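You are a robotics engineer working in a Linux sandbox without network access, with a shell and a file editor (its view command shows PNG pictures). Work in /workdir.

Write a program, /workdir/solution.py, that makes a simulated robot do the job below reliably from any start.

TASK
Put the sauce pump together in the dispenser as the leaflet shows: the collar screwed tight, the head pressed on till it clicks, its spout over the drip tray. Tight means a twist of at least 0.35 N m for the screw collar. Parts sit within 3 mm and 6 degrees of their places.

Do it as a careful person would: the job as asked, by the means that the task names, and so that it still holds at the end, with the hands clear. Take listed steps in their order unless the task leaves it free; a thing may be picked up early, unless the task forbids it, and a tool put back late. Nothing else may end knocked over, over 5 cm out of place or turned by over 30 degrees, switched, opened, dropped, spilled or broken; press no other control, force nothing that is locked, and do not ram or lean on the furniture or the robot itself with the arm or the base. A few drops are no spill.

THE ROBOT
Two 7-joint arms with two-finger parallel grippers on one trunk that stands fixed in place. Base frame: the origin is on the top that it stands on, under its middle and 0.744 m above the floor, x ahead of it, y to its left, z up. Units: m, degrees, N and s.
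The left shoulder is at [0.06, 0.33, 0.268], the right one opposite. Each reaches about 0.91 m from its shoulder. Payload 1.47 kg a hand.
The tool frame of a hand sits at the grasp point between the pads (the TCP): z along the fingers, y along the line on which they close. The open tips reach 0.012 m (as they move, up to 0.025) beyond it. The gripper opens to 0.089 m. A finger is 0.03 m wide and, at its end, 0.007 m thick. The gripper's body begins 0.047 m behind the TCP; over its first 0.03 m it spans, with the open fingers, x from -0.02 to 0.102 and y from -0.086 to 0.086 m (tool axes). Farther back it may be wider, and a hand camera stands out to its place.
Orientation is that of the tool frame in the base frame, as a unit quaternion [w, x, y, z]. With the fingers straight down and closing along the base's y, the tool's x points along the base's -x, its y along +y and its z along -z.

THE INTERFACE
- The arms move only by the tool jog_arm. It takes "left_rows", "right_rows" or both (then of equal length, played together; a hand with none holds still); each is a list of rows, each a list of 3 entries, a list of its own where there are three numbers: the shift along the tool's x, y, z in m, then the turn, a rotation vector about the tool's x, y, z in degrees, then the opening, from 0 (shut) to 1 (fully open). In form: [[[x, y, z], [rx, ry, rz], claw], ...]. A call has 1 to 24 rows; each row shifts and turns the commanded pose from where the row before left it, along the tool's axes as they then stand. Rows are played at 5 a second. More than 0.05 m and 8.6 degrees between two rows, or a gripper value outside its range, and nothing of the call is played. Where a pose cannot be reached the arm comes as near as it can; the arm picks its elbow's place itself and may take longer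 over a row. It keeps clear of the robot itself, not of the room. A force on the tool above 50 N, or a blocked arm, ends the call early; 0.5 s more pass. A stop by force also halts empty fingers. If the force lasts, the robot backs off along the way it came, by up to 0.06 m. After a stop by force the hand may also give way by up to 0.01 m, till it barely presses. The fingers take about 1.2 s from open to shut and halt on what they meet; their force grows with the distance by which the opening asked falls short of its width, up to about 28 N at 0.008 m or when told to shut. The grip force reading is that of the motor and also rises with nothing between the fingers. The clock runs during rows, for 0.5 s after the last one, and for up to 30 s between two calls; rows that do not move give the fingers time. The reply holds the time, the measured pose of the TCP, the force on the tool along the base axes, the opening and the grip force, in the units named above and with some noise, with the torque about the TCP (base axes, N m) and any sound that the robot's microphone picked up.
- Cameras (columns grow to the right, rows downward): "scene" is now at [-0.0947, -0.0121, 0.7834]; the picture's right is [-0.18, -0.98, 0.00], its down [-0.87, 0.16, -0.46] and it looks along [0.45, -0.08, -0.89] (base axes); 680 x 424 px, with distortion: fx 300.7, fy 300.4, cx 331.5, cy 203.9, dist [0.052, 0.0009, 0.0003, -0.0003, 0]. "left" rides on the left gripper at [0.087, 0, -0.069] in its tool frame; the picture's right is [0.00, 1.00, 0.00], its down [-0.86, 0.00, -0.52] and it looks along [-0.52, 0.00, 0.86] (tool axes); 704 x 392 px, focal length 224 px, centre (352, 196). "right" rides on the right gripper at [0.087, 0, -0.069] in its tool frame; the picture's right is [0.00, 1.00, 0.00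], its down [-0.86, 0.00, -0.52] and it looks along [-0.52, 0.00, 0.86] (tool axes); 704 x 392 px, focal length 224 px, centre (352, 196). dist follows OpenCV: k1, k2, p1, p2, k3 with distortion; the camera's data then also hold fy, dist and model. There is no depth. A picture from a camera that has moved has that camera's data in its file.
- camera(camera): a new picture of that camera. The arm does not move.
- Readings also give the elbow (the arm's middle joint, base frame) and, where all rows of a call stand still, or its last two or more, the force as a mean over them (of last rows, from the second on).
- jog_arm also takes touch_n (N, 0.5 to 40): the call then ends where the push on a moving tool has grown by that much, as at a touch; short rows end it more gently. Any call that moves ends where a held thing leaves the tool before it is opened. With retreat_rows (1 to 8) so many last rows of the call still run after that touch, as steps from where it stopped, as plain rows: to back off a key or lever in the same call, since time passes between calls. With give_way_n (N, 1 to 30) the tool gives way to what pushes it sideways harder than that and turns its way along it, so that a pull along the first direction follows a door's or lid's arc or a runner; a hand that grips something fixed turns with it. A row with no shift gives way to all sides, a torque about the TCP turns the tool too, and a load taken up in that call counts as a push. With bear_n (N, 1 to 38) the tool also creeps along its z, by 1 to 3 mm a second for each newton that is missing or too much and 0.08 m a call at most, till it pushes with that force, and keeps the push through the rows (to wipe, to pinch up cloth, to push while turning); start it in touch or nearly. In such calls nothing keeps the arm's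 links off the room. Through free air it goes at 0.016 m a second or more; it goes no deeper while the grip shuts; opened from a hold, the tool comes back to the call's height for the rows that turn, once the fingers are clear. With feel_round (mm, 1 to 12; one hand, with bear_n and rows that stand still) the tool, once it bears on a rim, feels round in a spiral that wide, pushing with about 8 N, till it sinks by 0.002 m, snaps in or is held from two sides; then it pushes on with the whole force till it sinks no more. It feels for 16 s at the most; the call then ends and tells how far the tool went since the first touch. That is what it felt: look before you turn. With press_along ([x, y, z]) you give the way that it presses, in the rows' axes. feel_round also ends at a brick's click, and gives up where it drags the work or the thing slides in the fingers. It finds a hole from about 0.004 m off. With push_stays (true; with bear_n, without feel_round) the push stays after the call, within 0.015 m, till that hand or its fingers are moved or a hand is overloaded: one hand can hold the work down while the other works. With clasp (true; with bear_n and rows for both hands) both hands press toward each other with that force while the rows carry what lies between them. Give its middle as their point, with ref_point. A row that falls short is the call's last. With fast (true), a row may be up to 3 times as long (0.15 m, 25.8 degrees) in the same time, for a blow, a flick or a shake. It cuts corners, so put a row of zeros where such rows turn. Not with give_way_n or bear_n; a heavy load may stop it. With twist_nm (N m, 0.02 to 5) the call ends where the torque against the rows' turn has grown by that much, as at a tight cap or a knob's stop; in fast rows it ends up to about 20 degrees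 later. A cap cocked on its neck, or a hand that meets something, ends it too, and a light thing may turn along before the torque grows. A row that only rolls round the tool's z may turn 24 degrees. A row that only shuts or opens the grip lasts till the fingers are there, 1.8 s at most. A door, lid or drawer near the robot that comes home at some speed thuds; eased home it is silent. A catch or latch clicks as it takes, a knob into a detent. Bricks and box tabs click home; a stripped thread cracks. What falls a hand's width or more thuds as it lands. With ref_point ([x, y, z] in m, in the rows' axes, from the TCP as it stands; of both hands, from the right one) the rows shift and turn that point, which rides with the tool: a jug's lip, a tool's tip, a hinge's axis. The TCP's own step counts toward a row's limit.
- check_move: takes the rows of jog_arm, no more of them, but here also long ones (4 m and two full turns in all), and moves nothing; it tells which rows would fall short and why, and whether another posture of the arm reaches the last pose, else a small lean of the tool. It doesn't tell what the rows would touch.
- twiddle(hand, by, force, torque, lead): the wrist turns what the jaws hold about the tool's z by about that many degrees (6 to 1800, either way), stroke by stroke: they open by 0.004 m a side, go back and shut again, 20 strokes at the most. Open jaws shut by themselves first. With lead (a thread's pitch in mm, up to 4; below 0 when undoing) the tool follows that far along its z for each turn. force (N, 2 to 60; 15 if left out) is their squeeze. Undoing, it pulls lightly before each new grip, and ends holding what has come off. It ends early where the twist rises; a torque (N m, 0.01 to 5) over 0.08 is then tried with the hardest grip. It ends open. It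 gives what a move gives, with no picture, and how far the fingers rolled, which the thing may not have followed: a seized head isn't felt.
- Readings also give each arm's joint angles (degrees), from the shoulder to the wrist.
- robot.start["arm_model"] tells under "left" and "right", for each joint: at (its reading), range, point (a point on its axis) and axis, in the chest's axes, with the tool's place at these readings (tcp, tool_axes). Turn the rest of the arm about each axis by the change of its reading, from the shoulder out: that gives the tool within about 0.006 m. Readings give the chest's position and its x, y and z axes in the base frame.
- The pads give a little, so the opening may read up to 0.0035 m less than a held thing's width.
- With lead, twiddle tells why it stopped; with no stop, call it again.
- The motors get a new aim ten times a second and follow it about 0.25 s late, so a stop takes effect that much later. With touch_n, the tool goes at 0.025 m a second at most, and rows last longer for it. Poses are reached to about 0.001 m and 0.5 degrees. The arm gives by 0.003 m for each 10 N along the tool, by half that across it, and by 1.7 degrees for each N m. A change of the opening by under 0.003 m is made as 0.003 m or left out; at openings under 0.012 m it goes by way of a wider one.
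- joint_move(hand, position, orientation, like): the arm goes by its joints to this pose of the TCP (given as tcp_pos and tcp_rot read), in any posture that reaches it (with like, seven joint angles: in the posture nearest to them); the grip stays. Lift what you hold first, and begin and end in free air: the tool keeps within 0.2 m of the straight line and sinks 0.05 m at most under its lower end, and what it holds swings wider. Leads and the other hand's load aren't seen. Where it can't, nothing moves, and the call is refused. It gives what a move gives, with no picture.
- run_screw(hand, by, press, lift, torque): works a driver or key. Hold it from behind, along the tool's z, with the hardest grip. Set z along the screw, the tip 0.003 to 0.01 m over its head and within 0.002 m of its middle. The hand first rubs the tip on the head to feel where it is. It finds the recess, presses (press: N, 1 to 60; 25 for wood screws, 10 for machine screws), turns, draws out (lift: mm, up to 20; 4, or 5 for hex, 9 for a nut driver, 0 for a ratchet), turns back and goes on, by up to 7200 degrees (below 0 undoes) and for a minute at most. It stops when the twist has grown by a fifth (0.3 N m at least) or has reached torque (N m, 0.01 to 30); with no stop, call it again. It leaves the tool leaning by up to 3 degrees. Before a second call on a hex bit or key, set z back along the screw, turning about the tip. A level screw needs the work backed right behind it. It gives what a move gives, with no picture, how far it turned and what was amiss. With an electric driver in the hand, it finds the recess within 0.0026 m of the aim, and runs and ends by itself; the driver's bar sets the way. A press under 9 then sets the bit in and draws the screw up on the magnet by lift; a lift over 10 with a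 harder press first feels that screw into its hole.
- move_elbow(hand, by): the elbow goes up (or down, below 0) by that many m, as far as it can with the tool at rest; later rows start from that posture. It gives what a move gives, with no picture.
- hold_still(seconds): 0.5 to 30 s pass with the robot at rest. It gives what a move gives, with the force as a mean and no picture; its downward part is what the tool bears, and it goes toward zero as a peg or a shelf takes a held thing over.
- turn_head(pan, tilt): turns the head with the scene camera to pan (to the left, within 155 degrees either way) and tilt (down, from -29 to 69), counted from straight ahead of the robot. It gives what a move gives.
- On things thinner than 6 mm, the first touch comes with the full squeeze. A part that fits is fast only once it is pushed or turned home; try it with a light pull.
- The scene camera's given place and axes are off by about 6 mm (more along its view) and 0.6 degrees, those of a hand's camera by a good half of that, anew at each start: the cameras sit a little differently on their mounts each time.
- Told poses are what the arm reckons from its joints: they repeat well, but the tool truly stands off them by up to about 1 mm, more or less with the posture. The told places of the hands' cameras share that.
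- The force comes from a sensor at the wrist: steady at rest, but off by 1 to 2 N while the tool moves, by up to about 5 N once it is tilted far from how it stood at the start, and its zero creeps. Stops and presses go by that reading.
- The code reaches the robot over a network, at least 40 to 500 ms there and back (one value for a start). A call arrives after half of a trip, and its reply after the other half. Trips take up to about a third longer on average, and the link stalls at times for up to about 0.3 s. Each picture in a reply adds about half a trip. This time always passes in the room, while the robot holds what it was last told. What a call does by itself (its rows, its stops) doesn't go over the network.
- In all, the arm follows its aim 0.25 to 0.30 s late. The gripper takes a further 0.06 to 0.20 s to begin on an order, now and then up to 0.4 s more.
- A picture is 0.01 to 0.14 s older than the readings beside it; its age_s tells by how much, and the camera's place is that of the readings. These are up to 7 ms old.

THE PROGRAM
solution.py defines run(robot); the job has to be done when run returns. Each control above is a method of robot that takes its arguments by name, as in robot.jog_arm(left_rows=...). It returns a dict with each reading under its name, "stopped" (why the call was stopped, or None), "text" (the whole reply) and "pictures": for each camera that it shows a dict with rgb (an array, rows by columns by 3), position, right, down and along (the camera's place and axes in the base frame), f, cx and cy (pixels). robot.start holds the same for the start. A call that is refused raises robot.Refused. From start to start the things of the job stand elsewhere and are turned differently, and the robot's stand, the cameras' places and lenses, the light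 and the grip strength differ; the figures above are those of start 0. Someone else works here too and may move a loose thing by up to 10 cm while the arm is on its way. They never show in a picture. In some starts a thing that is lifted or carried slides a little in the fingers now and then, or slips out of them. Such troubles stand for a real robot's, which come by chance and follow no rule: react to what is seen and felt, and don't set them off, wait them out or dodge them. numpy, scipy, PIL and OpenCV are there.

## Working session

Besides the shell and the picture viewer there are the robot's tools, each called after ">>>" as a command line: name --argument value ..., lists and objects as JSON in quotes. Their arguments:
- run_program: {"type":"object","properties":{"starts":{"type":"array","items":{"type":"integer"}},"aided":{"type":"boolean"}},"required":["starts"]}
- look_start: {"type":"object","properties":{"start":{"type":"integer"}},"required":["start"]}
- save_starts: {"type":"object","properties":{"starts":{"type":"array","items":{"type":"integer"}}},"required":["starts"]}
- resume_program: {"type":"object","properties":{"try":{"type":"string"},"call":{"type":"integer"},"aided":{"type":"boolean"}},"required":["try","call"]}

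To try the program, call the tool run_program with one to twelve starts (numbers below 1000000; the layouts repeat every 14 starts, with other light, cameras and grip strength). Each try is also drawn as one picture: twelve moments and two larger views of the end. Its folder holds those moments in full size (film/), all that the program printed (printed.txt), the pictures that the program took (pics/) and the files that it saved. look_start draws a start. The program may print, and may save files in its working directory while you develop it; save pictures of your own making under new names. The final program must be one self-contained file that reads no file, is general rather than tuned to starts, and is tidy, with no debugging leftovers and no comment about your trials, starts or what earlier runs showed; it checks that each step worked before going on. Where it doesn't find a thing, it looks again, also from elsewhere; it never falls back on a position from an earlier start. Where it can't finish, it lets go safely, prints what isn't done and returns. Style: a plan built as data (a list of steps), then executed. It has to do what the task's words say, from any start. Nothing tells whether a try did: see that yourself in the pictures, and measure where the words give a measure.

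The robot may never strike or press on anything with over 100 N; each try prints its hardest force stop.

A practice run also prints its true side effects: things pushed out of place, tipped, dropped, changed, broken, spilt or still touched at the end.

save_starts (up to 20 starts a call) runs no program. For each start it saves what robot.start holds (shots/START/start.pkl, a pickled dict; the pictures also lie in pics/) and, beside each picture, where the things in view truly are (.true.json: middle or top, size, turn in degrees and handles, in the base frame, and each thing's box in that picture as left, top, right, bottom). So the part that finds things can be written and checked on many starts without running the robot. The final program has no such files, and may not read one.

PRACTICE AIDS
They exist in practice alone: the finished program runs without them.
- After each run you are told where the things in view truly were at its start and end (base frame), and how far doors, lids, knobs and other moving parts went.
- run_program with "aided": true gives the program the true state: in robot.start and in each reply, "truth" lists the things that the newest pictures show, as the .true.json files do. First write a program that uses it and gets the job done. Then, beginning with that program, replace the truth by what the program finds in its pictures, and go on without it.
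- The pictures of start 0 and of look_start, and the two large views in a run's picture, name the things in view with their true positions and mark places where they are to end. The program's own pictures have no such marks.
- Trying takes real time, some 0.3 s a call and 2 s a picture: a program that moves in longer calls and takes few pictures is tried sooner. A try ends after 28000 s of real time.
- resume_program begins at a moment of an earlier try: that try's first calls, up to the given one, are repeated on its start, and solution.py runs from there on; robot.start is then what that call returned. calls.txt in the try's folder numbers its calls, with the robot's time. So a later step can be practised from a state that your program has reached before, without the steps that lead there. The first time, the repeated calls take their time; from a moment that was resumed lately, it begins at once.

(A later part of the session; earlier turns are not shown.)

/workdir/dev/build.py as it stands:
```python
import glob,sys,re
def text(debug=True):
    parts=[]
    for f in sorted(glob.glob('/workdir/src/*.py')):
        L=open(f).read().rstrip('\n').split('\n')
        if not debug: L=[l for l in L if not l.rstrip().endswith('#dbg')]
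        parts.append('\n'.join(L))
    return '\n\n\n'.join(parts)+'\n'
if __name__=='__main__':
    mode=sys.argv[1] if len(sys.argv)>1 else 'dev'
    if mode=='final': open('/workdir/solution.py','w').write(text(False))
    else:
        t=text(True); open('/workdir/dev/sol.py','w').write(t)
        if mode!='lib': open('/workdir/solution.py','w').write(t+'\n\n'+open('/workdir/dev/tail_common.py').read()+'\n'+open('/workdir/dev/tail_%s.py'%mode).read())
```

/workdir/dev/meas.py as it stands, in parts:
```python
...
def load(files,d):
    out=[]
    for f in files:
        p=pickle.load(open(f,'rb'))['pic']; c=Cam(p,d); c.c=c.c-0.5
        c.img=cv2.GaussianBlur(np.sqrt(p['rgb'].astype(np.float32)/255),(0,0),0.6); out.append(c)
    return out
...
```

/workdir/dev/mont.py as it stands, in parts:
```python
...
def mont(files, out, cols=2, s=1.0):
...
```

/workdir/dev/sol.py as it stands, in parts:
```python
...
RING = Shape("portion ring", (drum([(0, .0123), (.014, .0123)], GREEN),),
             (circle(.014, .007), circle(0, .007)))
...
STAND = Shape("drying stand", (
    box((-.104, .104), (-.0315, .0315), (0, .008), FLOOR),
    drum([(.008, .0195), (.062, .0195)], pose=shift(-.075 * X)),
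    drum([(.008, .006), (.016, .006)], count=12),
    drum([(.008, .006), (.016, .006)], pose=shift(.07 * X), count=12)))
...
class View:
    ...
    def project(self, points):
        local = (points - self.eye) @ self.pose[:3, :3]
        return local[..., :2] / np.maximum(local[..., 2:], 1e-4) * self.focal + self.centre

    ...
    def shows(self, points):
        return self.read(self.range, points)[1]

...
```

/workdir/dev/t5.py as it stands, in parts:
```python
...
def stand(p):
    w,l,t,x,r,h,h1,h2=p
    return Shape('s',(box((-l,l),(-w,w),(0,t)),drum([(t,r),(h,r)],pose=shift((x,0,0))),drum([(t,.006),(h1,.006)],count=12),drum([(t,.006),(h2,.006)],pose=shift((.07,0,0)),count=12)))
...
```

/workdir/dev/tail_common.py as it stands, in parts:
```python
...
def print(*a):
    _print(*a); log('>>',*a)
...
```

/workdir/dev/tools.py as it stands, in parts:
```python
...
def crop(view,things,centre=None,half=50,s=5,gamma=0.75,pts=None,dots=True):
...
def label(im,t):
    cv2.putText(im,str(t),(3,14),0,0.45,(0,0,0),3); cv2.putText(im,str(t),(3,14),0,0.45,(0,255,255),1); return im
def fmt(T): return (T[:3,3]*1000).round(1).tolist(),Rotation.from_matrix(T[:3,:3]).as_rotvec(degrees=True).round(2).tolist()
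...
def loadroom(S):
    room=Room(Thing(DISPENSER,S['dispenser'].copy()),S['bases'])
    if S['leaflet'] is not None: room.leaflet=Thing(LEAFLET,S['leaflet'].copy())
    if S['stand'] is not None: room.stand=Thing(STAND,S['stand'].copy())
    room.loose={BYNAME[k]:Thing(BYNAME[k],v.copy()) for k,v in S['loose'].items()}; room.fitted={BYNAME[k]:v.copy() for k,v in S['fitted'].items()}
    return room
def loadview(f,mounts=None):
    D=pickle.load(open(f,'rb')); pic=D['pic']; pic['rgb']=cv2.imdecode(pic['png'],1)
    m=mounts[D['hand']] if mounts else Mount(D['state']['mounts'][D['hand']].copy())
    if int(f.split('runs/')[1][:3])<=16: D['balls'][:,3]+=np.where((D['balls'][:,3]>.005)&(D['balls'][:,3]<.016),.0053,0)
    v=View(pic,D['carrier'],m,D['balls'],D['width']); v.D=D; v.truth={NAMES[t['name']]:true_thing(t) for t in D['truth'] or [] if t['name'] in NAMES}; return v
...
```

View /workdir/runs/034_start182/film.png

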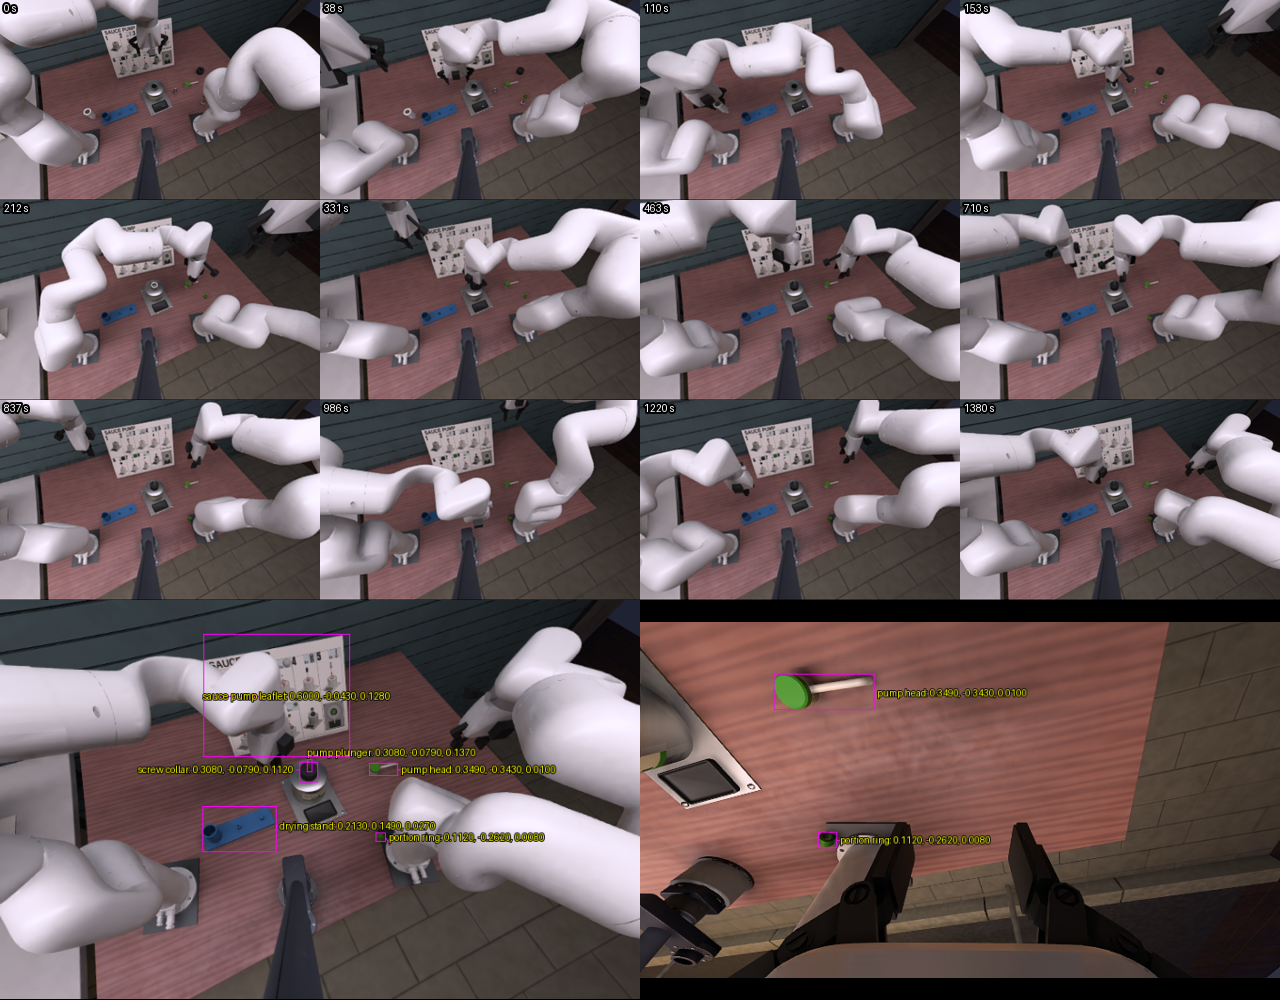

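```bash
cd /workdir && cat > dev/t48.py <<'E'
from tools import *
d='runs/034_start182'; ims=[]
F=sorted(glob.glob(d+'/v???.pkl'))
for f in F[30:75]:
    v=loadview(f)
    t=[t for t in v.D['truth'] if t['name']=='portion ring']
    if t and t[0]['centre'][0]<0.15:
        print(f,t[0]['centre'],t[0]['tilt'],np.linalg.norm(v.eye-t[0]['centre']).round(2))
        room=loadroom(v.D['state'])
        ims.append(label(crop(v,[v.truth[RING],room.footplates[1]],half=40,s=4),f[-8:]))
cv2.imwrite('v/a.png',mont(ims[:8],4)) if callable(mont) else 0
E
cat dev/mont.py; python dev/t48.py
```

```text
import sys, cv2, numpy as np
def mont(files, out, cols=2, s=1.0):
    ims=[cv2.imread(f) if isinstance(f,str) else f for f in files]
    ims=[cv2.resize(i,None,fx=s,fy=s,interpolation=cv2.INTER_AREA if s<1 else cv2.INTER_CUBIC) for i in ims]
    h=max(i.shape[0] for i in ims); w=max(i.shape[1] for i in ims)
    rows=(len(ims)+cols-1)//cols
    M=np.zeros((rows*h,cols*w,3),np.uint8)
    for k,i in enumerate(ims):
        M[k//cols*h:k//cols*h+i.shape[0],k%cols*w:k%cols*w+i.shape[1]]=i
    cv2.imwrite(out,M)
if __name__=='__main__':
    mont(sys.argv[4:],sys.argv[1],int(sys.argv[2]),float(sys.argv[3]))
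runs/034_start182/v043.pkl [0.112, -0.262, 0.008] 90 0.43
runs/034_start182/v044.pkl [0.112, -0.262, 0.008] 90 0.38
runs/034_start182/v045.pkl [0.112, -0.262, 0.008] 90 0.55
runs/034_start182/v046.pkl [0.112, -0.262, 0.008] 90 0.49
runs/034_start182/v047.pkl [0.112, -0.262, 0.008] 90 0.34
runs/034_start182/v048.pkl [0.112, -0.262, 0.008] 90 0.69
runs/034_start182/v049.pkl [0.112, -0.262, 0.008] 90 0.54
runs/034_start182/v050.pkl [0.112, -0.262, 0.008] 90 0.35
runs/034_start182/v051.pkl [0.112, -0.262, 0.008] 90 0.39
runs/034_start182/v052.pkl [0.112, -0.262, 0.008] 90 0.58
runs/034_start182/v053.pkl [0.112, -0.262, 0.008] 90 0.45
runs/034_start182/v056.pkl [0.112, -0.262, 0.008] 90 0.56
runs/034_start182/v057.pkl [0.112, -0.262, 0.008] 90 0.43
runs/034_start182/v058.pkl [0.112, -0.262, 0.008] 90 0.53
runs/034_start182/v059.pkl [0.112, -0.262, 0.008] 90 0.49
runs/034_start182/v060.pkl [0.112, -0.262, 0.008] 90 0.38
runs/034_start182/v061.pkl [0.112, -0.262, 0.008] 90 0.37
runs/034_start182/v062.pkl [0.112, -0.262, 0.008] 90 0.6
runs/034_start182/v063.pkl [0.112, -0.262, 0.008] 90 0.34
runs/034_start182/v064.pkl [0.112, -0.262, 0.008] 90 0.5
runs/034_start182/v067.pkl [0.112, -0.262, 0.008] 90 0.6
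runs/034_start182/v068.pkl [0.112, -0.262, 0.008] 90 0.59
runs/034_start182/v069.pkl [0.112, -0.262, 0.008] 90 0.51
runs/034_start182/v070.pkl [0.112, -0.262, 0.008] 90 0.41
runs/034_start182/v071.pkl [0.112, -0.262, 0.008] 90 0.42
runs/034_start182/v072.pkl [0.112, -0.262, 0.008] 90 0.51
runs/034_start182/v073.pkl [0.112, -0.262, 0.008] 90 0.46
runs/034_start182/v074.pkl [0.112, -0.262, 0.008] 90 0.6Traceback (most recent call last):
  File "/workdir/dev/t48.py", line 11, in <module>
    cv2.imwrite('v/a.png',mont(ims[:8],4)) if callable(mont) else 0
                          ~~~~^^^^^^^^^^^
  File "/workdir/dev/mont.py", line 10, in mont
    cv2.imwrite(out,M)
    ~~~~~~~~~~~^^^^^^^
cv2.error: OpenCV(4.12.0) :-1: error: (-5:Bad argument) in function 'imwrite'
> Overload resolution failed:
>  - Expected 'filename' to be a str or path-like object
>  - Expected 'filename' to be a str or path-like object
```

```bash
cd /workdir && sed -i "s#^cv2.imwrite.*#mont(ims[:8],'v/a.png',4)#; s#if t and t\[0\]\['centre'\]\[0\]<0.15:#if t and t[0]['centre'][0]<0.15 and np.linalg.norm(v.eye-t[0]['centre'])<.4:#" dev/t48.py && python dev/t48.py >/dev/null && cat src/30_vision.py
```

```text
# ---------------------------------------------------------------- pictures and edges

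BINS = 12
IN_PLACE = np.zeros((1, 3))
MOUNT_SLACK = np.r_[[0.005] * 3, np.radians([0.4] * 3)]


def slack(x=0.0, y=0.0, z=0.0, rx=0.0, ry=0.0, rz=0.0):
    """How far a pose may be off, along and about three axes."""
    return np.r_[x, y, z, np.radians([rx, ry, rz])] + 1e-6


@dataclass(eq=False)
class Mount:
    """Where a camera sits on what carries it."""
    pose: np.ndarray


def told_pose(picture):
    axes = np.transpose([picture[key] for key in ("right", "down", "along")])
    return frame(Rotation.from_matrix(axes).as_matrix(), picture["position"])


class View:
    """A picture without distortion, its camera, and the balls of the robot that block it."""

    def __init__(self, picture, carrier, mount, balls, width=None):
        self.carrier, self.mount, self.balls, self.width = carrier, mount, balls, width
        self.focal = np.array([picture["f"], picture.get("fy", picture["f"])])
        self.centre = np.array([picture["cx"], picture["cy"]]) - 0.5
        self.rgb = np.asarray(picture["rgb"], np.uint8)
        self.field = np.full(self.rgb.shape[:2], 255, np.uint8)
        if "dist" in picture:
            lens = np.vstack([np.c_[np.diag(self.focal), self.centre], Z]), np.array(picture["dist"])
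            self.rgb, self.field = cv2.undistort(self.rgb, *lens), cv2.undistort(self.field, *lens)
        if width is not None:
            self.field[int(0.87 * len(self.field)):] = 0  # the gripper's own body
        self.size = np.array(self.rgb.shape[1::-1])
        self.glitters = {}
        self.uncover()

    @property
    def pose(self):
        return self.carrier @ self.mount.pose

    @property
    def eye(self):
        return self.pose[:3, 3]

    def project(self, points):
        local = (points - self.eye) @ self.pose[:3, :3]
        return local[..., :2] / np.maximum(local[..., 2:], 1e-4) * self.focal + self.centre

    def on_level(self, pixels, z):
        """Where the rays through pixels meet a level plane."""
        rays = np.c_[(pixels - self.centre) / self.focal, np.ones(len(pixels))] @ self.pose[:3, :3].T
        return self.eye + rays * (z - self.eye[2]) / np.minimum(rays[:, 2:], -1e-3)

    def index(self, points):
        """Row and column of the pixels that show points."""
        pixels = np.clip(np.rint(self.project(points)), 0, self.size - 1).astype(int)
        return pixels[..., 1], pixels[..., 0]

    def paint(self, canvas, points, value):
        """Fills the outline of the points' convex hull, as far as it lies before the camera."""
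        depth = (points - self.eye) @ self.pose[:3, 2] - 0.01
        front, back = depth > 0, depth <= 0
        if front.any():
            share = (depth[front, None] / (depth[front, None] - depth[back]))[..., None]
            cuts = points[front, None] * (1 - share) + points[back] * share
            pixels = self.project(np.vstack([points[front], cuts.reshape(-1, 3)]))
            cv2.fillConvexPoly(canvas, cv2.convexHull(np.rint(pixels * 8).astype(np.int32)), value, shift=3)

    def uncover(self):
        """Works out, for each pixel, how far the view is free of the robot."""
        self.range = np.full(self.rgb.shape[:2], 9.0, np.float32)
        sight, radii = self.balls[:, :3] - self.eye, self.balls[:, 3]
        distance, pose = np.linalg.norm(sight, axis=1), self.pose
        across = unit(np.cross(sight, pose[:3, 1]))
        axes = np.stack([across, np.cross(unit(sight), across), across], 1)
        for k in np.argsort(radii - distance):
            if sight[k] @ pose[:3, 2] > 1.1 * radii[k]:
                radius = radii[k] / np.sqrt(1 - (radii[k] / distance[k]) ** 2)
                rim = self.balls[k, :3] + circle(0, radius, 12) @ axes[k]
                self.paint(self.range, rim, distance[k] - 0.7 * radii[k])
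        self.range = cv2.erode(self.range * (self.field == 255), np.ones((5, 5)), borderValue=0)

    def blot(self, thing, border):
        """The pixels that a thing and a border round it take up; of its floors, only the rims."""
        blot = np.zeros(self.field.shape, bool)
        for solid in thing.shape.solids:
            layer, outward = np.zeros_like(self.field), border * np.sign(solid.corners - solid.middle)
            self.paint(layer, carry(thing.pose, solid.corners + outward), 1)
            if solid.colour == FLOOR:
                face = (solid.corners - 1.5 * outward * (1, 1, 0))[outward[:, 2] > 0]
                self.paint(layer, carry(thing.pose, face), 0)
            blot |= layer > 0
        return blot

    def cover(self, things, border=0.003, sparing=None):
        """Blanks out things that are accounted for, but not where a spared one stands before them."""
        self.uncover()
        spared = sparing and self.blot(sparing, 0.0015)
        for thing in things:
            blank = self.blot(thing, border)
            if sparing and not thing.hides(sparing.middle[None], self.eye)[0]:
                blank &= ~spared
            self.range[blank] = 0

    def read(self, image, points, *layers):
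        """An image's values at points, and which of the points are shown."""
        rows, columns = self.index(points)
        shown = np.linalg.norm(points - self.eye, axis=-1) < self.range[rows, columns]
        return image[(*layers, rows, columns)], shown

    def shows(self, points):
        return self.read(self.range, points)[1]

    @cached_property
    def tone(self):
        return cv2.GaussianBlur(np.sqrt(self.rgb.astype(np.float32) / 255), (0, 0), 0.6)

    @cached_property
    def slopes(self):
        return [cv2.Scharr(self.tone, -1, *order, scale=1 / 32) for order in ((1, 0), (0, 1))]

    @cached_property
    def edginess(self):
        """For each direction and pixel, how clear an edge runs there (0 to 255)."""
        du, dv = self.slopes
        uu, uv, vv = ((a * b).sum(2) for a, b in ((du, du), (du, dv), (dv, dv)))
        total = uu + vv
        floor = 0.02 ** 2 + 0.15 * cv2.dilate(total, np.ones((3, 3)))
        layers = []
        for angle in np.arange(BINS) * np.pi / BINS:
            cos, sin = float(np.cos(angle)), float(np.sin(angle))
            across = cos * cos * uu + 2 * cos * sin * uv + sin * sin * vv
            layers.append((255 * across / (across + 5 * (total - across) + floor)).clip(0, 255))
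        return np.array(layers).astype(np.uint8)

    @cached_property
    def greenness(self):
        red, green, blue = np.moveaxis(np.log(self.tone + 0.05), 2, 0)
        return np.clip((green - np.maximum(red, blue) - 0.015) / 0.04, 0, 1)

    def stir(self, reach):
        """For each pixel, how strong an edge that is not blanked out lies within reach (0 to 1)."""
        du, dv = self.slopes
        strength = np.sqrt((du * du + dv * dv).sum(2)) * (self.range > 1)
        disc = cv2.getStructuringElement(cv2.MORPH_ELLIPSE, (2 * int(reach) + 1,) * 2)
        return np.clip((cv2.dilate(strength, disc) - 0.03) / 0.06, 0, 1)

    def glitter(self, window):
        """How much the picture changes in every direction within a window, beyond its grain (0 to 1)."""
        if window not in self.glitters:
            grey = self.tone.mean(2)
            change = cv2.cornerMinEigenVal(grey, window).clip(0)
            light = cv2.blur(grey * grey, (window, window)) + 0.005
            change = (change - 2 * np.quantile(change * light, 0.3) / light).clip(0)
            self.glitters[window] = change / (change + 0.012 ** 2)
        return self.glitters[window]

    def outline(self, thing, screens=()):
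        """The thing's edge points that no screen hides, and their normals in the picture."""
        points, tangents = thing.outline(self.eye)
        for screen in screens:
            seen = ~screen.hides(points, self.eye)
            points, tangents = points[seen], tangents[seen]
        along = unit(self.project(points + 1e-4 * tangents) - self.project(points))
        return points, np.c_[-along[:, 1], along[:, 0]]

    def silhouette(self, thing):
        """The points where the thing ends in the picture, and their outward normals."""
        points, normals = self.outline(thing)
        beyond = self.eye + 2 * (points - self.eye)
        aside = 0.0015 * normals @ self.pose[:3, :2].T
        ahead, behind = (thing.hides(beyond + side * aside, self.eye) for side in (1, -1))
        return points[ahead != behind], (normals * np.where(ahead, -1, 1)[:, None])[ahead != behind]

    def step_across(self, image, points, outward, depth):
        """How much greater an image is just inside silhouette points than just outside."""
        pixels = self.project(points).astype(np.float32)
        inner, outer = (cv2.remap(image, pixels + (side * outward).astype(np.float32), None,
                                  cv2.INTER_LINEAR) for side in (-depth, depth))
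        return inner - outer

    def nearest_edges(self, points, normals, reach):
        """Distance in pixels along the normals to the best edge nearby, and its weight."""
        steps = span(-reach - 1, reach + 1, 0.25)
        line = (self.project(points)[:, None] + steps[:, None] * normals[:, None]).astype(np.float32)
        tones = cv2.remap(self.tone, line[..., 0], line[..., 1], cv2.INTER_CUBIC,
                          borderMode=cv2.BORDER_REPLICATE)
        slope = np.linalg.norm(tones[:, 4:] - tones[:, :-4], axis=2)
        before, here, after, steps = slope[:, :-2], slope[:, 1:-1], slope[:, 2:], steps[3:-3]
        peaks = np.where((here >= before) & (here > after), here, 0)
        best = np.arange(len(points)), np.argmax(peaks * np.exp(-0.5 * (steps / reach) ** 2), 1)
        bend = np.minimum(before[best] - 2 * here[best] + after[best], -1e-9)
        offset = steps[best[1]] + np.clip(0.125 * (before[best] - after[best]) / bend, -0.2, 0.2)
        return offset, np.clip(peaks[best] / 0.08, 0, 1)


def evidence(gauge):
    """Makes a measure for a thing at many offsets: the mean of what the gauge reads in the
    views, held down where they show little of it, the more so the stricter it is."""
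    def measure(thing, views, offsets=IN_PLACE, strictness=0.25):
        found, asked = np.zeros(len(offsets)), 0.2
        for view in views:
            values, shown = gauge(thing, view, offsets[:, None])
            count = max(shown.shape[1], 1)
            share = shown.sum(1) / count
            found = found + share * (values * shown).sum(1) / count
            asked = asked + share * (share + strictness * (1 - share))
        return found / asked
    return measure


@evidence
def support(thing, view, offsets):
    """Edges along the thing's outline."""
    points, normals = view.outline(thing)
    bins = np.rint(heading(normals) * BINS / 180).astype(int) % BINS
    values, shown = view.read(view.edginess, points + offsets, bins)
    return values / 255, shown


@evidence
def pallor(thing, view, offsets):
    """The thing standing out pale from its surroundings."""
    points, outward = view.silhouette(thing)
    step = view.step_across(np.log(view.tone[..., 2] + 0.1), points + offsets, outward, 2)
    return np.clip(step / 0.2, -1, 1), view.shows(points + offsets)


@evidence
def verdure(thing, view, offsets):
    """Green on the thing's green solid."""
    solid = next(solid for solid in thing.shape.solids if solid.colour == GREEN)
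    return view.read(view.greenness, carry(thing.pose, solid.core) + offsets)


@evidence
def sparkle(thing, view, offsets):
    """Glints all over a steel thing, and none round it."""
    scale = view.focal[0] / np.linalg.norm(thing.middle - view.eye)
    glitter = view.glitter(2 * int(np.clip(0.002 * scale, 1, 4)) + 1)
    points, outward = view.silhouette(thing)
    outward = outward @ view.pose[:3, :2].T
    inner, shown = view.read(glitter, points - 0.002 * outward + offsets)
    outer = [np.multiply(*view.read(glitter, points + way * outward + offsets)) for way in (0.003, 0.005)]
    return inner - 0.8 * sum(outer), shown


def search(candidates, views, offsets, measure=support):
    """The candidate and offset that measure best, of equals the least moved, and that measure."""
    scores = np.array([measure(thing, views, offsets) for thing in candidates])
    scores -= 0.001 * np.linalg.norm(offsets, axis=1)
    which, where = np.unravel_index(scores.argmax(), scores.shape)
    return candidates[which].moved(shift(offsets[where])), scores.max()


def likeliest(findings):
    """Of pairs of a thing and its measure, the one that measures best."""
    return max(findings, key=lambda finding: finding[1], default=(None, 0))


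def align(thing, views, leeway, axes=np.eye(3), screens=(), calibrate=False,
          reaches=(3, 2, 2, 1.5, 1.5)):
    """Fits the thing's pose to the edges in the views, within a leeway along the given axes.

    With calibrate, the views' common mount is fitted too, also to the fingers that they show.
    """
    thing = replace(thing)
    stiffness = np.r_[leeway, MOUNT_SLACK if calibrate else slack()] ** -2.0
    gone = np.zeros(12)
    for reach in reaches:
        slopes, offsets, weights = [np.zeros((0, 12))], [[]], [[]]
        for view in views:
            points, normals = view.outline(thing, screens)
            shown = view.shows(points)
            sights = [(points[shown], normals[shown], 1)]
            if calibrate:
                sights.append((*finger_edges(view), 0))
            for points, normals, free in sights:
                if len(points):
                    offset, weight = view.nearest_edges(points, normals, reach)
                    local = (points - view.eye) @ view.pose[:3, :3]
                    pull = normals * view.focal / local[:, 2:]
                    pull = np.c_[pull, -(pull * local[:, :2]).sum(1) / local[:, 2]]
                    push = free * pull @ view.pose[:3, :3].T
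                    slopes.append(np.c_[push @ axes, np.cross(points - thing.middle, push) @ axes,
                                        -pull, -np.cross(local, pull)])
                    offsets.append(offset)
                    weights.append(weight ** 2)
        slopes, offsets, weights = (np.concatenate(rows) for rows in (slopes, offsets, weights))
        step = np.zeros(12)
        for scale in (reach, reach / 2, reach / 3, reach / 4):
            trust = weights / (1 + ((offsets - slopes @ step) / scale) ** 2)
            step = np.linalg.solve(slopes.T * trust @ slopes + np.diag(stiffness),
                                   slopes.T * trust @ offsets - stiffness * gone)
        gone += step
        pivot = frame(axes, thing.middle)
        thing.pose = pivot @ twist(step[:6]) @ inverse(pivot) @ thing.pose
        if calibrate:
            views[0].mount.pose = views[0].mount.pose @ twist(step[6:])
    return thing


def finger_edges(view):
    """The points and normals where a hand camera sees its own fingertips against the scene."""
    own = Thing(fingers(view.width), view.carrier)
    points, outward = view.silhouette(own)
    local = own.local(points)
    depth = np.where(abs(local[:, 1]) > view.width / 2 + 0.004, 0.015, 0.03)
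    keep = local[:, 2] > fingertip(view.width) - depth
    return points[keep], outward[keep]


def centre_on_fingers(view):
    """Shifts a hand camera's mount roughly into place: where its dark fingers show best."""
    points, outward = finger_edges(view)
    offsets = grid(*[span(-0.012, 0.012, 0.0008)] * 3)
    points = points - (offsets @ view.pose[:3, :3].T)[:, None]
    step = view.step_across(np.log(view.tone.max(2) + 0.05), points, outward, 1.5)
    view.mount.pose = view.mount.pose @ shift(offsets[np.clip(step, -0.4, 0.4).sum(1).argmin()])
    view.uncover()
```

View /workdir/v/a.png

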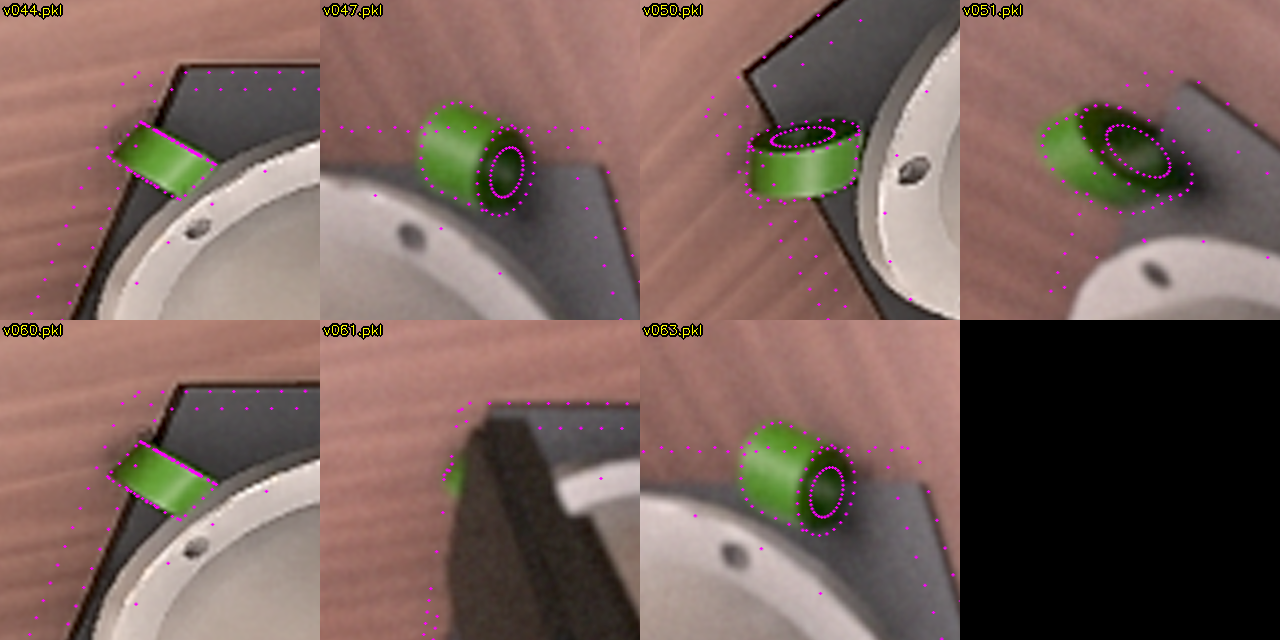

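```bash
cd /workdir && awk '/DONE put the barrel/,/DONE drop the ball/' runs/034_start181/log.txt | grep -v -E "travel|picture" | cut -c1-210 | head -60
```

```text
DONE put the barrel into the dispenser's neck t=115
errand ball right True 2.8 tilt 10 lean 0 [  86.   -3.   -2.  140.   14.   45. -107.] [  45.  -21.   -0.  146.    8.   62. -136.]
   review ball 0.57 [ 1.4  0.4 -0.4] ('err', [-96.4, 20.6, -0.7], 'lean 0.0/0', '')
   glide [-14.3   0.3  72.6] off [-0.4 -0.4 -0.4] [-0.1 -0.2 -0.1] F [0.4 0.4 0.4] q [  83.    8.    1.  142.   18.   32. -111.]  
   review ball 0.47 [ 0.  -0.2  0. ] ('err', [-96.4, 20.4, -0.7], 'lean 0.0/0', '')
   glide [-2.4  0.4 10.8] off [0.5 0.3 0. ] [0.  0.2 0.2] F [0.6 0.3 0.1] q [  82.   10.    2.  142.   19.   31. -113.]  
   glide [-2.2 -0.3 15.2] off [0.3 0.5 6.9] [-0.1 -0.4 -0.2] F [0.5 0.7 0.6] q [  82.   11.    2.  142.   19.   29. -112.] stopped in row 1 (right hand): the force on the tool changed 
>> Trying to drop the ball into the barrel: the fingers met something on their way to the ball.
   glide [ 15.6  -0.2 -92.1] off [ 0.4 -1.2  0.7] [ 0.1 -0.   0.1] F [0.1 0.5 0.4] q [  81.   -3.    2.  140.   14.   45. -107.]  
errand ball right True 3.2 tilt 10 lean 0 [  49.   -3.   34.  139.   16.   46. -109.] [ 54. -21.   0. 146.  -8.  62. 137.]
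   review ball 0.53 [0.4 0.  0. ] ('err', [-96.0, 20.4, -0.7], 'lean 0.0/0', '')
   glide [-13.   -0.6  72.5] off [-0.7 -0.7  0.1] [-0.   0.2 -0.1] F [0.4 0.3 0.2] q [  52.    9.   31.  142.   10.   31. -106.]  
   review ball 0.46 [0.2 0.  0. ] ('err', [-95.8, 20.4, -0.7], 'lean 0.0/0', '')
   glide [-2.8  0.9 10.7] off [ 0.7  0.3 -0.4] [-0.2 -0.2  0.4] F [0.2 0.4 0.3] q [  53.   12.   30.  142.    8.   30. -104.]  
   glide [-1.8 -0.2 14.8] off [-0.4  0.5  6.7] [ 0.3 -0.2 -0.1] F [-0.2 -0.4  5.1] q [  53.   13.   30.  143.    7.   27. -104.] stopped in row 1 (right hand): the force on the tool changed 
>> Trying to drop the ball into the barrel: the fingers met something on their way to the ball.
   glide [ 15.8   0.5 -91.9] off [ 0.  -0.3  0.3] [0. 0. 0.] F [0.4 0.5 0.1] q [  50.   -3.   33.  140.   16.   45. -108.]  
errand ball right True 3.6 tilt 10 lean 0 [ 121.   -3.  -38.  140.   11.   45. -105.] [ 54. -21.   0. 146.  -8.  62. 137.]
   review ball 0.58 [-0.6  0.2  0. ] ('err', [-96.4, 20.6, -0.7], 'lean 0.0/0', '')
   glide [-11.6  -0.3  73. ] off [-0.1 -0.7 -0.5] [ 0.1  0.3 -0. ] F [0.3 0.4 0.3] q [ 113.    9.  -28.  142.   27.   34. -118.]  
   review ball 0.42 [0. 0. 0.] ('err', [-96.4, 20.6, -0.7], 'lean 0.0/0', '')
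   glide [-2.4  0.2 10.8] off [ 0.1 -0.2 -0.4] [-0.2 -0.2  0. ] F [0.5 0.3 0.2] q [ 112.   11.  -27.  141.   28.   33. -119.]  
   glide [-2.4  0.3 14.7] off [-0.2  1.1  6.8] [ 0.  -0.2  0. ] F [0.4 0.6 0.5] q [ 115.   13.  -29.  141.   32.   32. -122.] stopped in row 1 (right hand): the force on the tool changed 
>> Trying to drop the ball into the barrel: the fingers met something on their way to the ball.
   glide [ 15.8   0.  -92. ] off [ 1.3 -1.3  0.2] [0.  0.1 0. ] F [0.2 0.2 0.1] q [ 115.   -3.  -32.  140.   12.   45. -105.]  
errand ball right True 3.9 tilt 10 lean 0 [-15.  17.  99. 140. -10.  45. -88.] [ 23. -22.  29. 144.   5.  64. 140.]
   review ball 0.57 [-0.4  0.   0. ] ('err', [-96.8, 20.6, -0.7], 'lean 0.0/0', '')
   glide [-12.   -0.8  72.6] off [-0.  -0.9  0.2] [-0.2 -0.1 -0.2] F [0.4 0.7 0.2] q [ 14.  22.  67. 142. -19.  33. -84.]  
   review ball 0.42 [0. 0. 0.] ('err', [-96.8, 20.6, -0.7], 'lean 0.0/0', '')
   glide [-1.9  0.9 10.8] off [-0.1  0.6 -0.1] [-0.2 -0.1 -0.2] F [0.4 0.4 0.4] q [ 17.  24.  63. 142. -22.  31. -82.]  
   glide [-2.7 -0.5 15. ] off [-0.6  0.3  6.8] [ 0.1 -0.1 -0. ] F [0.5 0.2 1.9] q [ 20.  24.  60. 142. -24.  30. -81.] stopped in row 1 (right hand): the force on the tool changed 
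>> Trying to drop the ball into the barrel: the fingers met something on their way to the ball.
   glide [ 15.9   0.2 -91.5] off [ 0.6 -0.6 -0.6] [ 0.1 -0.1  0.1] F [0.3 0.4 0.2] q [-15.  17.  99. 140. -11.  44. -88.]  
errand ball left True 4.2 tilt 10 lean 0 [  36.  -43.   44.  163.   44.   63. -134.] [  60.    5.   -0.  119.   11.   59. -115.]
   review ball 0.56 [-1.   0.4  0. ] ('err', [-97.8, 21.0, -0.7], 'lean 0.0/0', '')
   glide [-11.3   0.8  72.5] off [-0.4  0.3  0.2] [-0.   0.1 -0.1] F [0.2 0.1 0.1] q [  30.  -27.   58.  166.   52.   43. -139.]  
   review ball 0.43 [ 1.6 -0.6  0. ] ('err', [-96.2, 20.4, -0.7], 'lean 0.0/0', '')
   glide [-3.9 -1.  10.6] off [ 0.1 -0.1  0.6] [0.  0.1 0.3] F [-0.3  0.3  0. ] q [  28.  -22.   60.  166.   52.   38. -139.]  
   glide [-2.7  0.1 15.7] off [ 0.1 -0.3  6.2] [ 0.1  0.2 -0.1] F [0.1 0.2 0.5] q [  26.  -18.   62.  166.   52.   34. -139.] stopped in row 1 (left hand): the force on the tool changed  
>> Trying to drop the ball into the barrel: the fingers met something on their way to the ball.
   glide [ 16.6   0.2 -92.2] off [-0.8  0.6  0.2] [-0.2 -0.1 -0.1] F [ 0.3  0.1 -0.3] q [  35.  -44.   46.  162.   44.   64. -135.]  
errand ball right True 3.5 tilt 10 lean 0 [ 49.   1.  34. 135.  10.  51.  47.] [ 43. -25.  -0. 150.  11.  58.  70.]
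   review ball 0.61 [-2.2  0.   0. ] ('err', [-98.4, 20.4, -0.7], 'lean 0.0/0', '')
   glide [10.3 -1.8 72.8] off [-0.7  0.2 -0.4] [-0.2  0.  -0.3] F [ 0.2  0.4 -0.1] q [ 38.  15.  46. 138.  -4.  38.  57.]  
   review ball 0.25 [-1.6 -0.8  0. ] ('err', [-100.0, 19.6, -0.7], 'lean 0.0/0', '')
   sought ball 0 0.53 [ 0.175   0.05   -0.0037]
>> Trying to drop the ball into the barrel: the ball has moved.
   glide [-12.9   0.1 -72.3] off [ 0.2 -0.4  0.5] [0. 0. 0.] F [0.  0.3 0.1] q [ 34.   1.  50. 135.  10.  51.  48.]  
errand ball left True 2.7 tilt 0 lean 0 [ 68. -23.   0. 159.   0.  44. 113.] [ 64.   3.  -0. 123.   0.  54. 105.]
   review ball 0.54 [1.2 0.4 0. ] ('err', [2.2, 0.4, -0.7], 'lean 0.0/0', '')
   glide [ 1.3  0.3 73.7] off [-0.2  0.8 -0. ] [ 0.  -0.1  0.1] F [-0.1  0.1  0. ] q [ 64.  -8.   4. 163.   1.  26. 112.]  
   review ball 0.67 [-1.6 -1.4  0. ] ('err', [0.6, -1.0, -0.7], 'lean 0.0/0', '')
   glide [-2.3  0.5 11.2] off [-0.3  0.  -0.3] [ 0.2 -0.2  0. ] F [ 0.4  0.2 -0.1] q [ 64.  -6.   5. 163.   1.  23. 112.]  
   glide [ 0.1  0.2 14.9] off [ 0.5 -0.2 -0.1] [0.3 0.2 0. ] F [0.1 0.3 0. ] q [ 63.  -2.   4. 163.   1.  19. 112.]  
   gripped ball 0.0139 28.1 [0.3 0.  0.3]
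   glide [  0.   -0.1 -12. ] off [-0.3  0.3  0.1] [-0.  0.  0.] F [-0.1 -0.1 -0.5] q [ 63.  -5.   5. 163.   2.  22. 112.]  
   glide [  0.   -0.6 -88. ] off [-0.1  0.4  0.6] [-0.  0.  0.] F [-0.1  0.3 -0.6] q [ 65. -23.   3. 159.   2.  44. 111.]  
   in hand ('err', [-0.9, 0.2, 1.2], 'lean 0.5/5', '') 0.0139
   dispenser [-0.4 -1.1 -0.4] [0.4298]
   glide [-0.1  0.8 26.4] off [ 0.8  0.7 -0.5] [0.1 0.  0.4] F [ 0.   0.4 -0.1] q [ 61.   6.   3. 124.  -0.  51. 106.]  
```

```bash
cd /workdir && awk '/DONE screw the collar/,/DONE slide the/' runs/034_start177/log.txt | cut -c1-210 | head -90
```

```text
DONE screw the collar tight t=373
errand portion ring right True 3.3 tilt 20 lean 0 [ 91.  15.  -6. 120.  29.  36. 109.] [64. 22. -0. 86. 10. 89. 30.]
   travel right [ 80.  10.   0. 110.   0.  60.  38.] [-2.4  0.1  2.5  0.  -0.5 -0.1  0.3] None
   travel right [ 91.  15.  -6. 120.  29.  36. 109.] [-4.3  0.   4.3 -0.1 -1.5 -0.1  0.9] None
   picture 34 right pick portion ring t=382 cpu=67
   review portion ring 0.6 [ 0.5 -0.3 -0.6] ('err', [0.7, -0.9, -1.1], 'lean 0.0/0', '')
   glide [26.5  0.1 70.5] off [ 0.3 -0.8 -0.1] [-0.1 -0.3  0.1] F [ 0.3 -0.9  0.5] q [ 88.  24.  -1. 121.  35.  26. 102.]  
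   picture 35 right pick portion ring t=384 cpu=68
   review portion ring 0.48 [-0.1  0.1  0.1] ('err', [0.6, -0.8, -1.0], 'lean 0.0/0', '')
   glide [ 3.  -0.4 10.9] off [ 0.5  0.3 -0.4] [ 0.4 -0.2 -0.1] F [ 0.  -0.4  0.3] q [ 87.  25.   0. 121.  37.  24. 100.]  
   glide [ 4.6  0.6 13. ] off [-0.3  0.   0.5] [-0.3  0.3  0. ] F [-0.2 -0.4  0.4] q [ 86.  27.   1. 120.  38.  24.  99.]  
   gripped portion ring 0.0244 27.7 [-0.1 -0.4  0.4]
   picture 36 right grip portion ring t=389 cpu=68
   glide [ -4.1   0.1 -11.3] off [0.1 0.3 0.3] [ 0.1 -0.1 -0. ] F [ 0.  -0.3  0.5] q [ 87.  26.   0. 120.  36.  25. 100.]  
   glide [-30.    0.4 -82.7] off [ 0.  -0.4 -0.2] [ 0.   0.1 -0.1] F [-0.3 -0.8  0.3] q [136.  25. -56. 117.  52.  47.  94.]  
   travel right [112.  24. -37. 105.  38.  63.  73.] [ 24.2   1.3 -18.5  11.6  14.  -15.5  21. ] refused: it found no way there; nothing moved
>> Trying to slide the portion ring onto the stem: the right arm was stopped on its way: refused: it found no way there; nothing moved.
   travel right [114.  20. -31. 118.  41.  42. 101.] [-1.6 -0.4  1.6  0.1 -0.9 -0.3  0.7] None
   travel right [ 91.  15.  -6. 120.  29.  36. 109.] [ 21.    4.8 -23.4  -1.3  11.    5.5  -6.7] refused: it found no way there; nothing moved
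>> Putting it back: the right arm was stopped on its way: refused: it found no way there; nothing moved.
   glide [24.  -4.2 72.4] off [-0.1  0.3  0.2] [-0.   0.  -0.1] F [ 0.1 -0.3  0.1] q [107.  29. -22. 118.  50.  34.  93.]  
   glide [-23.8   4.1 -72.3] off [ 0.6 -0.5  0.4] [0.  0.1 0. ] F [-0.1  0.   0.3] q [110.  19. -27. 118.  39.  41. 103.]  
   travel right [ 99.   4. -13. 125.  19.  50.  95.] [-2.9 -0.2  3.   0.2 -0.3 -0.3  0.3] None
   travel right [ 87. -11.   0. 132.   0.  59.  87.] [ 1.5 -0.3 -1.6  0.2 -0.3 -0.2  0.1] None
   picture 37 right grip portion ring t=407 cpu=70
   sought portion ring 0 0.6 [0.0686 0.2113 0.0059]
errand portion ring right True 3.6 tilt 10 lean 0 [ 52.  21.  36. 114.  -5.  45. -61.] [  37.   13.   31.  102.    3.   71. -115.]
   travel left [ 70. -50.   0.  90.   0. 140. 134.] [-1.1  0.   0.   0.   0.2  0.1 -0.9] None
   travel left [100. -50.   0.  90.   0. 140. 134.] [-0.6 -0.2  0.   0.   0.1  0.  -0.7] None
   travel right [ 80. -10.   0. 130.   0.  60.   0.] [ 4.1  0.  -3.9 -0.1 -0.8  0.   0.6] None
   travel right [ 68.   5.  16. 122.  -3.  52. -30.] [-0.3  0.2  0.3 -0.3 -0.2  0.3  0.2] None
   travel right [ 52.  21.  36. 114.  -5.  45. -61.] [-0.5  0.3  0.6 -0.2 -0.5  0.2  0.2] None
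   picture 38 right pick portion ring t=419 cpu=72
   review portion ring 0.59 [-0.9 -0.1 -0. ] ('err', [-0.3, 0.1, -1.1], 'lean 0.0/0', '')
   glide [-12.   -0.5  74.3] off [-0.4 -0.2 -0.3] [-0.1 -0.  -0. ] F [ 0.2 -0.2  0.4] q [ 55.  29.  33. 116. -11.  35. -57.]  
   picture 39 right pick portion ring t=421 cpu=72
   review portion ring 0.5 [ 0.1 -0.1  0. ] ('err', [-0.2, 0.0, -1.1], 'lean 0.0/0', '')
   glide [-2.9 -0.2 10.6] off [ 0.8 -0.4  0.5] [ 0. -0. -0.] F [ 0.2 -0.1  0.5] q [ 84.  26.   3. 116.  14.  34. -75.]  
   glide [-1.6 -0.1 14.6] off [ 0.7 -0.7 14.6] [ 0. -0. -0.] F [ 0.1 -0.1  0.4] q [ 84.  26.   3. 116.  14.  34. -75.]  
>> Trying to slide the portion ring onto the stem: the fingers met something on their way to the portion ring.
   glide [ 14.8   0.1 -84. ] off [ 0.   0.2 -0.2] [0. 0. 0.] F [ 0.2 -0.5  0. ] q [ 83.  17.   3. 114.  11.  45. -71.]  
errand portion ring right True 4.6 tilt 10 lean 0 [ 88.  17.  -2. 114.  13.  46. -73.] [  3.   7.  65. 114.   2.  57. -55.]
   travel right [ 88.  17.  -2. 114.  13.  46. -73.] [-5.  -0.1  5.4  0.2 -2.2 -0.2  1.6] None
   picture 40 right pick portion ring t=429 cpu=73
   review portion ring 0.6 [ 0.1  0.2 -0. ] ('err', [-0.1, 0.3, -1.1], 'lean 0.0/0', '')
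   glide [-12.7   0.7  74.2] off [ 1.   0.9 -0.4] [ 0. -0. -0.] F [ 0.2 -0.2  0.3] q [ 84.  25.   3. 116.  14.  35. -74.]  
   picture 41 right pick portion ring t=432 cpu=73
   review portion ring 0.48 [-0.1 -0.1  0. ] ('err', [-0.2, 0.1, -1.1], 'lean 0.0/0', '')
   glide [-1.7 -0.9 10.8] off [-0.4  0.2  2.7] [ 0. -0. -0.] F [ 0.1 -0.5  0.2] q [ 84.  26.   3. 116.  14.  34. -74.]  
   glide [-3.3 -0.  16.5] off [-0.4  0.1 16.7] [ 0. -0. -0.] F [ 0.3 -0.4  0.4] q [ 84.  26.   3. 116.  14.  34. -74.]  
>> Trying to slide the portion ring onto the stem: the fingers met something on their way to the portion ring.
   glide [ 14.5   0.1 -82.4] off [0.2 0.2 0.2] [0. 0. 0.] F [-0.2 -0.2  0.4] q [ 83.  17.   3. 114.  11.  46. -71.]  
errand portion ring right True 4.2 tilt 10 lean 0 [ 51.  20.  38. 116.  -7.  41. 136.] [  4.  11.  65. 111.  -1.  60. 112.]
   travel right [ 76.   3.  -0. 126.  13.  49. -83.] [-0.6  0.   0.8 -0.1 -0.1  0.1  0.1] None
   travel right [ 63.  11.  19. 121.   3.  45.  27.] [ 1.1  0.  -1.1 -0.2  0.3  0.3 -0.4] None
   travel right [ 51.  20.  38. 116.  -7.  41. 136.] [ 1.5 -0.5 -1.5  0.1  0.8  0.1 -0.6] None
   picture 42 right pick portion ring t=448 cpu=75
   review portion ring 0.58 [ 0.6 -0.9 -0. ] ('err', [0.5, -0.8, -1.1], 'lean 0.0/0', '')
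   glide [13.8  0.2 74.1] off [-0.1 -0.1 -0.1] [ 0.  -0.2  0. ] F [0.  0.  0.1] q [ 57.  28.  31. 119. -12.  31. 139.]  
   picture 43 right pick portion ring t=450 cpu=76
   review portion ring 0.54 [-0.1  0.2  0.1] ('err', [0.4, -0.7, -1.0], 'lean 0.0/0', '')
   glide [ 1.7 -0.3 10.5] off [-0.7  0.1 -0.4] [ 0.  -0.2  0.1] F [ 0.  -0.3  0.5] q [ 58.  29.  30. 119. -13.  30. 139.]  
   glide [ 2.9 -0.4 13.5] off [0.4 0.3 0.4] [-0.  -0.2 -0.4] F [0.1 0.  0.6] q [ 59.  31.  28. 119. -14.  28. 140.]  
   gripped portion ring 0.0244 28.1 [ 0.1 -0.1  0.7]
   picture 44 right grip portion ring t=455 cpu=76
   glide [ -2.1  -0.  -11.8] off [ 0.3  0.1 -0.3] [-0.  0. -0.] F [-0.1 -0.2  0.2] q [ 58.  29.  29. 119. -13.  30. 140.]  
   glide [-15.1  -0.2 -86.7] off [ 0.3 -0.5  0. ] [-0.1  0.   0. ] F [-0.1 -0.3  0.1] q [ 54.  19.  34. 116.  -5.  41. 135.]  
   travel right [ 29.  15.  50. 114.  -3.  51. 123.] [-0.2  0.1  0.1 -0.1 -0.   0.3 -0.2] None
   travel right [  4.  11.  65. 111.  -1.  60. 112.] [ 2.4 -1.1 -2.8  0.1  1.4 -0.1 -0.9] None
   picture 45 right hand portion ring t=461 cpu=76
   in hand ('err', [1.3, -0.3, 1.0], 'lean 0.3/0', '') 0.0244
   dispenser [-0.3 -0.2 -0.2] [0.4512]
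   glide [ 4.5  0.4 25.2] off [-0.3 -0.3 -0.7] [ 0.  -0.1  0.2] F [ 0.  -0.3  0.4] q [  8.  12.  61. 114.  -2.  56. 112.]  
   glide [ 6.8 -0.3 39.4] off [ 0.2 -0.3  1. ] [ 0.  -0.1  0.2] F [-0.3 -0.5  0.4] q [ 10.  16.  58. 118.  -6.  50. 114.]  
   glide [ 1.2 -0.1  9.1] off [-0.2  0.4  1.3] [-0.  -0.  -0.3] F [ 0.  -0.2  1.2] q [ 11.  17.  57. 118.  -7.  49. 115.] stopped in row 1 (right hand): the force on the tool changed 
   lowered to 0.1279 of 0.12656406507926865 0.131
   glide [-12.5  -0.1 -72. ] off [0.3 0.  0.3] [0. 0. 0.] F [ 0.3 -0.4  0.4] q [  8.   9.  60. 111.   1.  60. 111.]  
   travel right [ 13.  16.  60. 109. -15.  64. 108.] [ 1.6 -0.8 -2.1 -0.   1.  -0.2 -0.5] None
   picture 46 right check portion ring t=473 cpu=76
   dispenser [-0.1 -0.2  0.1] [0.4526]
   inspect portion ring 0.41 ([0.3, -1.0, -0.0], [0.0, 0.0, 0.0]) ('err', [1.2, -0.2, -1.2], 'lean 0.0/0', '')
DONE slide the portion ring onto the stem t=473
```

```bash
cd /workdir && grep -E "furniture|sought|found" runs/034_start181/log.txt | cut -c1-150; grep -h furniture runs/034*/log.txt; cat > dev/t49.py <<'E'
from tools import *
d=sys.argv[1]; ims=[]
S=pickle.load(open(d+'/s02.pkl','rb')); room=loadroom(S); r0=loadroom(pickle.load(open(d+'/s00.pkl','rb')))
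print(fmt(r0.stand.pose),fmt(room.stand.pose))
F=sorted(glob.glob(d+'/v???.pkl'))
for f in F:
    v=loadview(f)
    if STAND in v.truth: T=v.truth[STAND]
print('true',fmt(T.pose))
V=[loadview(f) for f in F[:24]]; V=sorted([v for v in V if v.shows(T.corners).mean()>.7],key=lambda v:np.linalg.norm(v.eye-T.middle))
for v in V[:1]+V[-1:]: ims.append(crop(v,[room.stand],centre=v.project(T.middle),half=(150,100),s=2))
ims.append(cv2.imread(sorted(glob.glob(d+'/pics/*scene.png'))[0]))
mont(ims,'v/a.png',2)
E
python dev/t49.py runs/034_start181
```

```text
furniture 0.44560700097032274 0.6399669381260829 0.30118747168834525
furniture 0.3343007347062163 0.24987134981408393
   sought portion ring 0 0.61 [ 0.0796 -0.2176 -0.0034]
   sought head 0 0.48 [ 0.3862 -0.2939  0.0042]
   sought collar 0 0.66 [ 0.2416 -0.2964  0.0037]
   sought barrel 0 0.53 [0.1687 0.1225 0.0432]
   sought plunger 0 0.41 [ 0.4046 -0.2048  0.0225]
   sought spring 0 0.41 [ 0.0054 -0.1196  0.0107]
   sought ball 0 0.59 [ 0.0762  0.0702 -0.0033]
found portion ring ('err', [0.6, 1.4, -0.4], 'lean 0.0/0', '')
found head ('err', [0.8, -0.1, -0.8], 'lean 0.0/0', 'yaw 0')
found collar ('err', [0.6, 0.6, -0.3], 'lean 0.0/0', '')
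found barrel ('err', [0.7, 0.5, -0.8], 'lean 0.0/0', '')
found plunger ('err', [1.6, 1.2, -0.5], 'lean 0.0/0', '')
found spring ('err', [-0.6, 1.4, -0.3], 'lean 0.0/0', '')
found ball ('err', [-97.8, 20.2, -0.3], 'lean 0.0/0', '')
   sought ball 0 0.53 [ 0.175   0.05   -0.0037]
furniture 0.557244008714597 0.618988173413948 0.4960397952284362
furniture 0.4559089434000664 0.49933098998444475
furniture 0.5192648487966616 0.42563874549977254 0.45201432738820574
furniture 0.4934269123991181 0.5063810139163828
furniture 0.4453620989943255 0.6356415416334232 0.3883602460592081
furniture 0.407711537447417 0.47353163726107056
furniture 0.5389243905547363 0.4943469067605724 0.44413857497021797
furniture 0.3305119930902829 0.47197843059994
furniture 0.5032771022748019 0.41907086201788557 0.41553844504884546
furniture 0.49003237123554255 0.45147244745937676
furniture 0.49436524842063095 0.4364289979388611 0.42488972069448977
furniture 0.4220778476655562 0.47623717679312844
furniture 0.42110794407455243 0.4605755127605714 0.4296285007958278
furniture 0.5124021675578461 0.6028065215836136
furniture 0.44560700097032274 0.6399669381260829 0.30118747168834525
furniture 0.3343007347062163 0.24987134981408393
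furniture 0.4605658419356601 0.6529100054468111 0.43806248502891565
furniture 0.3627642468270917 0.5592548419640336
furniture 0.4767873723305478 0.4861568539930136 0.4122933487120339
furniture 0.4386913693275266 0.4414289892103692
furniture 0.4849673202614379 0.4872314359362421 0.3870796100442711
furniture 0.4219634499042726 0.5206073788405876
furniture 0.5423897528360003 0.41993432015520676 0.48572118241235884
furniture 0.47713834402752664 0.48517721861646734
([465.5, -106.2, -3.0], [-0.0, 0.0, 121.4]) ([465.5, -106.2, -3.0], [-0.0, 0.0, 121.4])
true ([77.0, 70.0, -10.0], [0.0, 0.0, -49.0])
```

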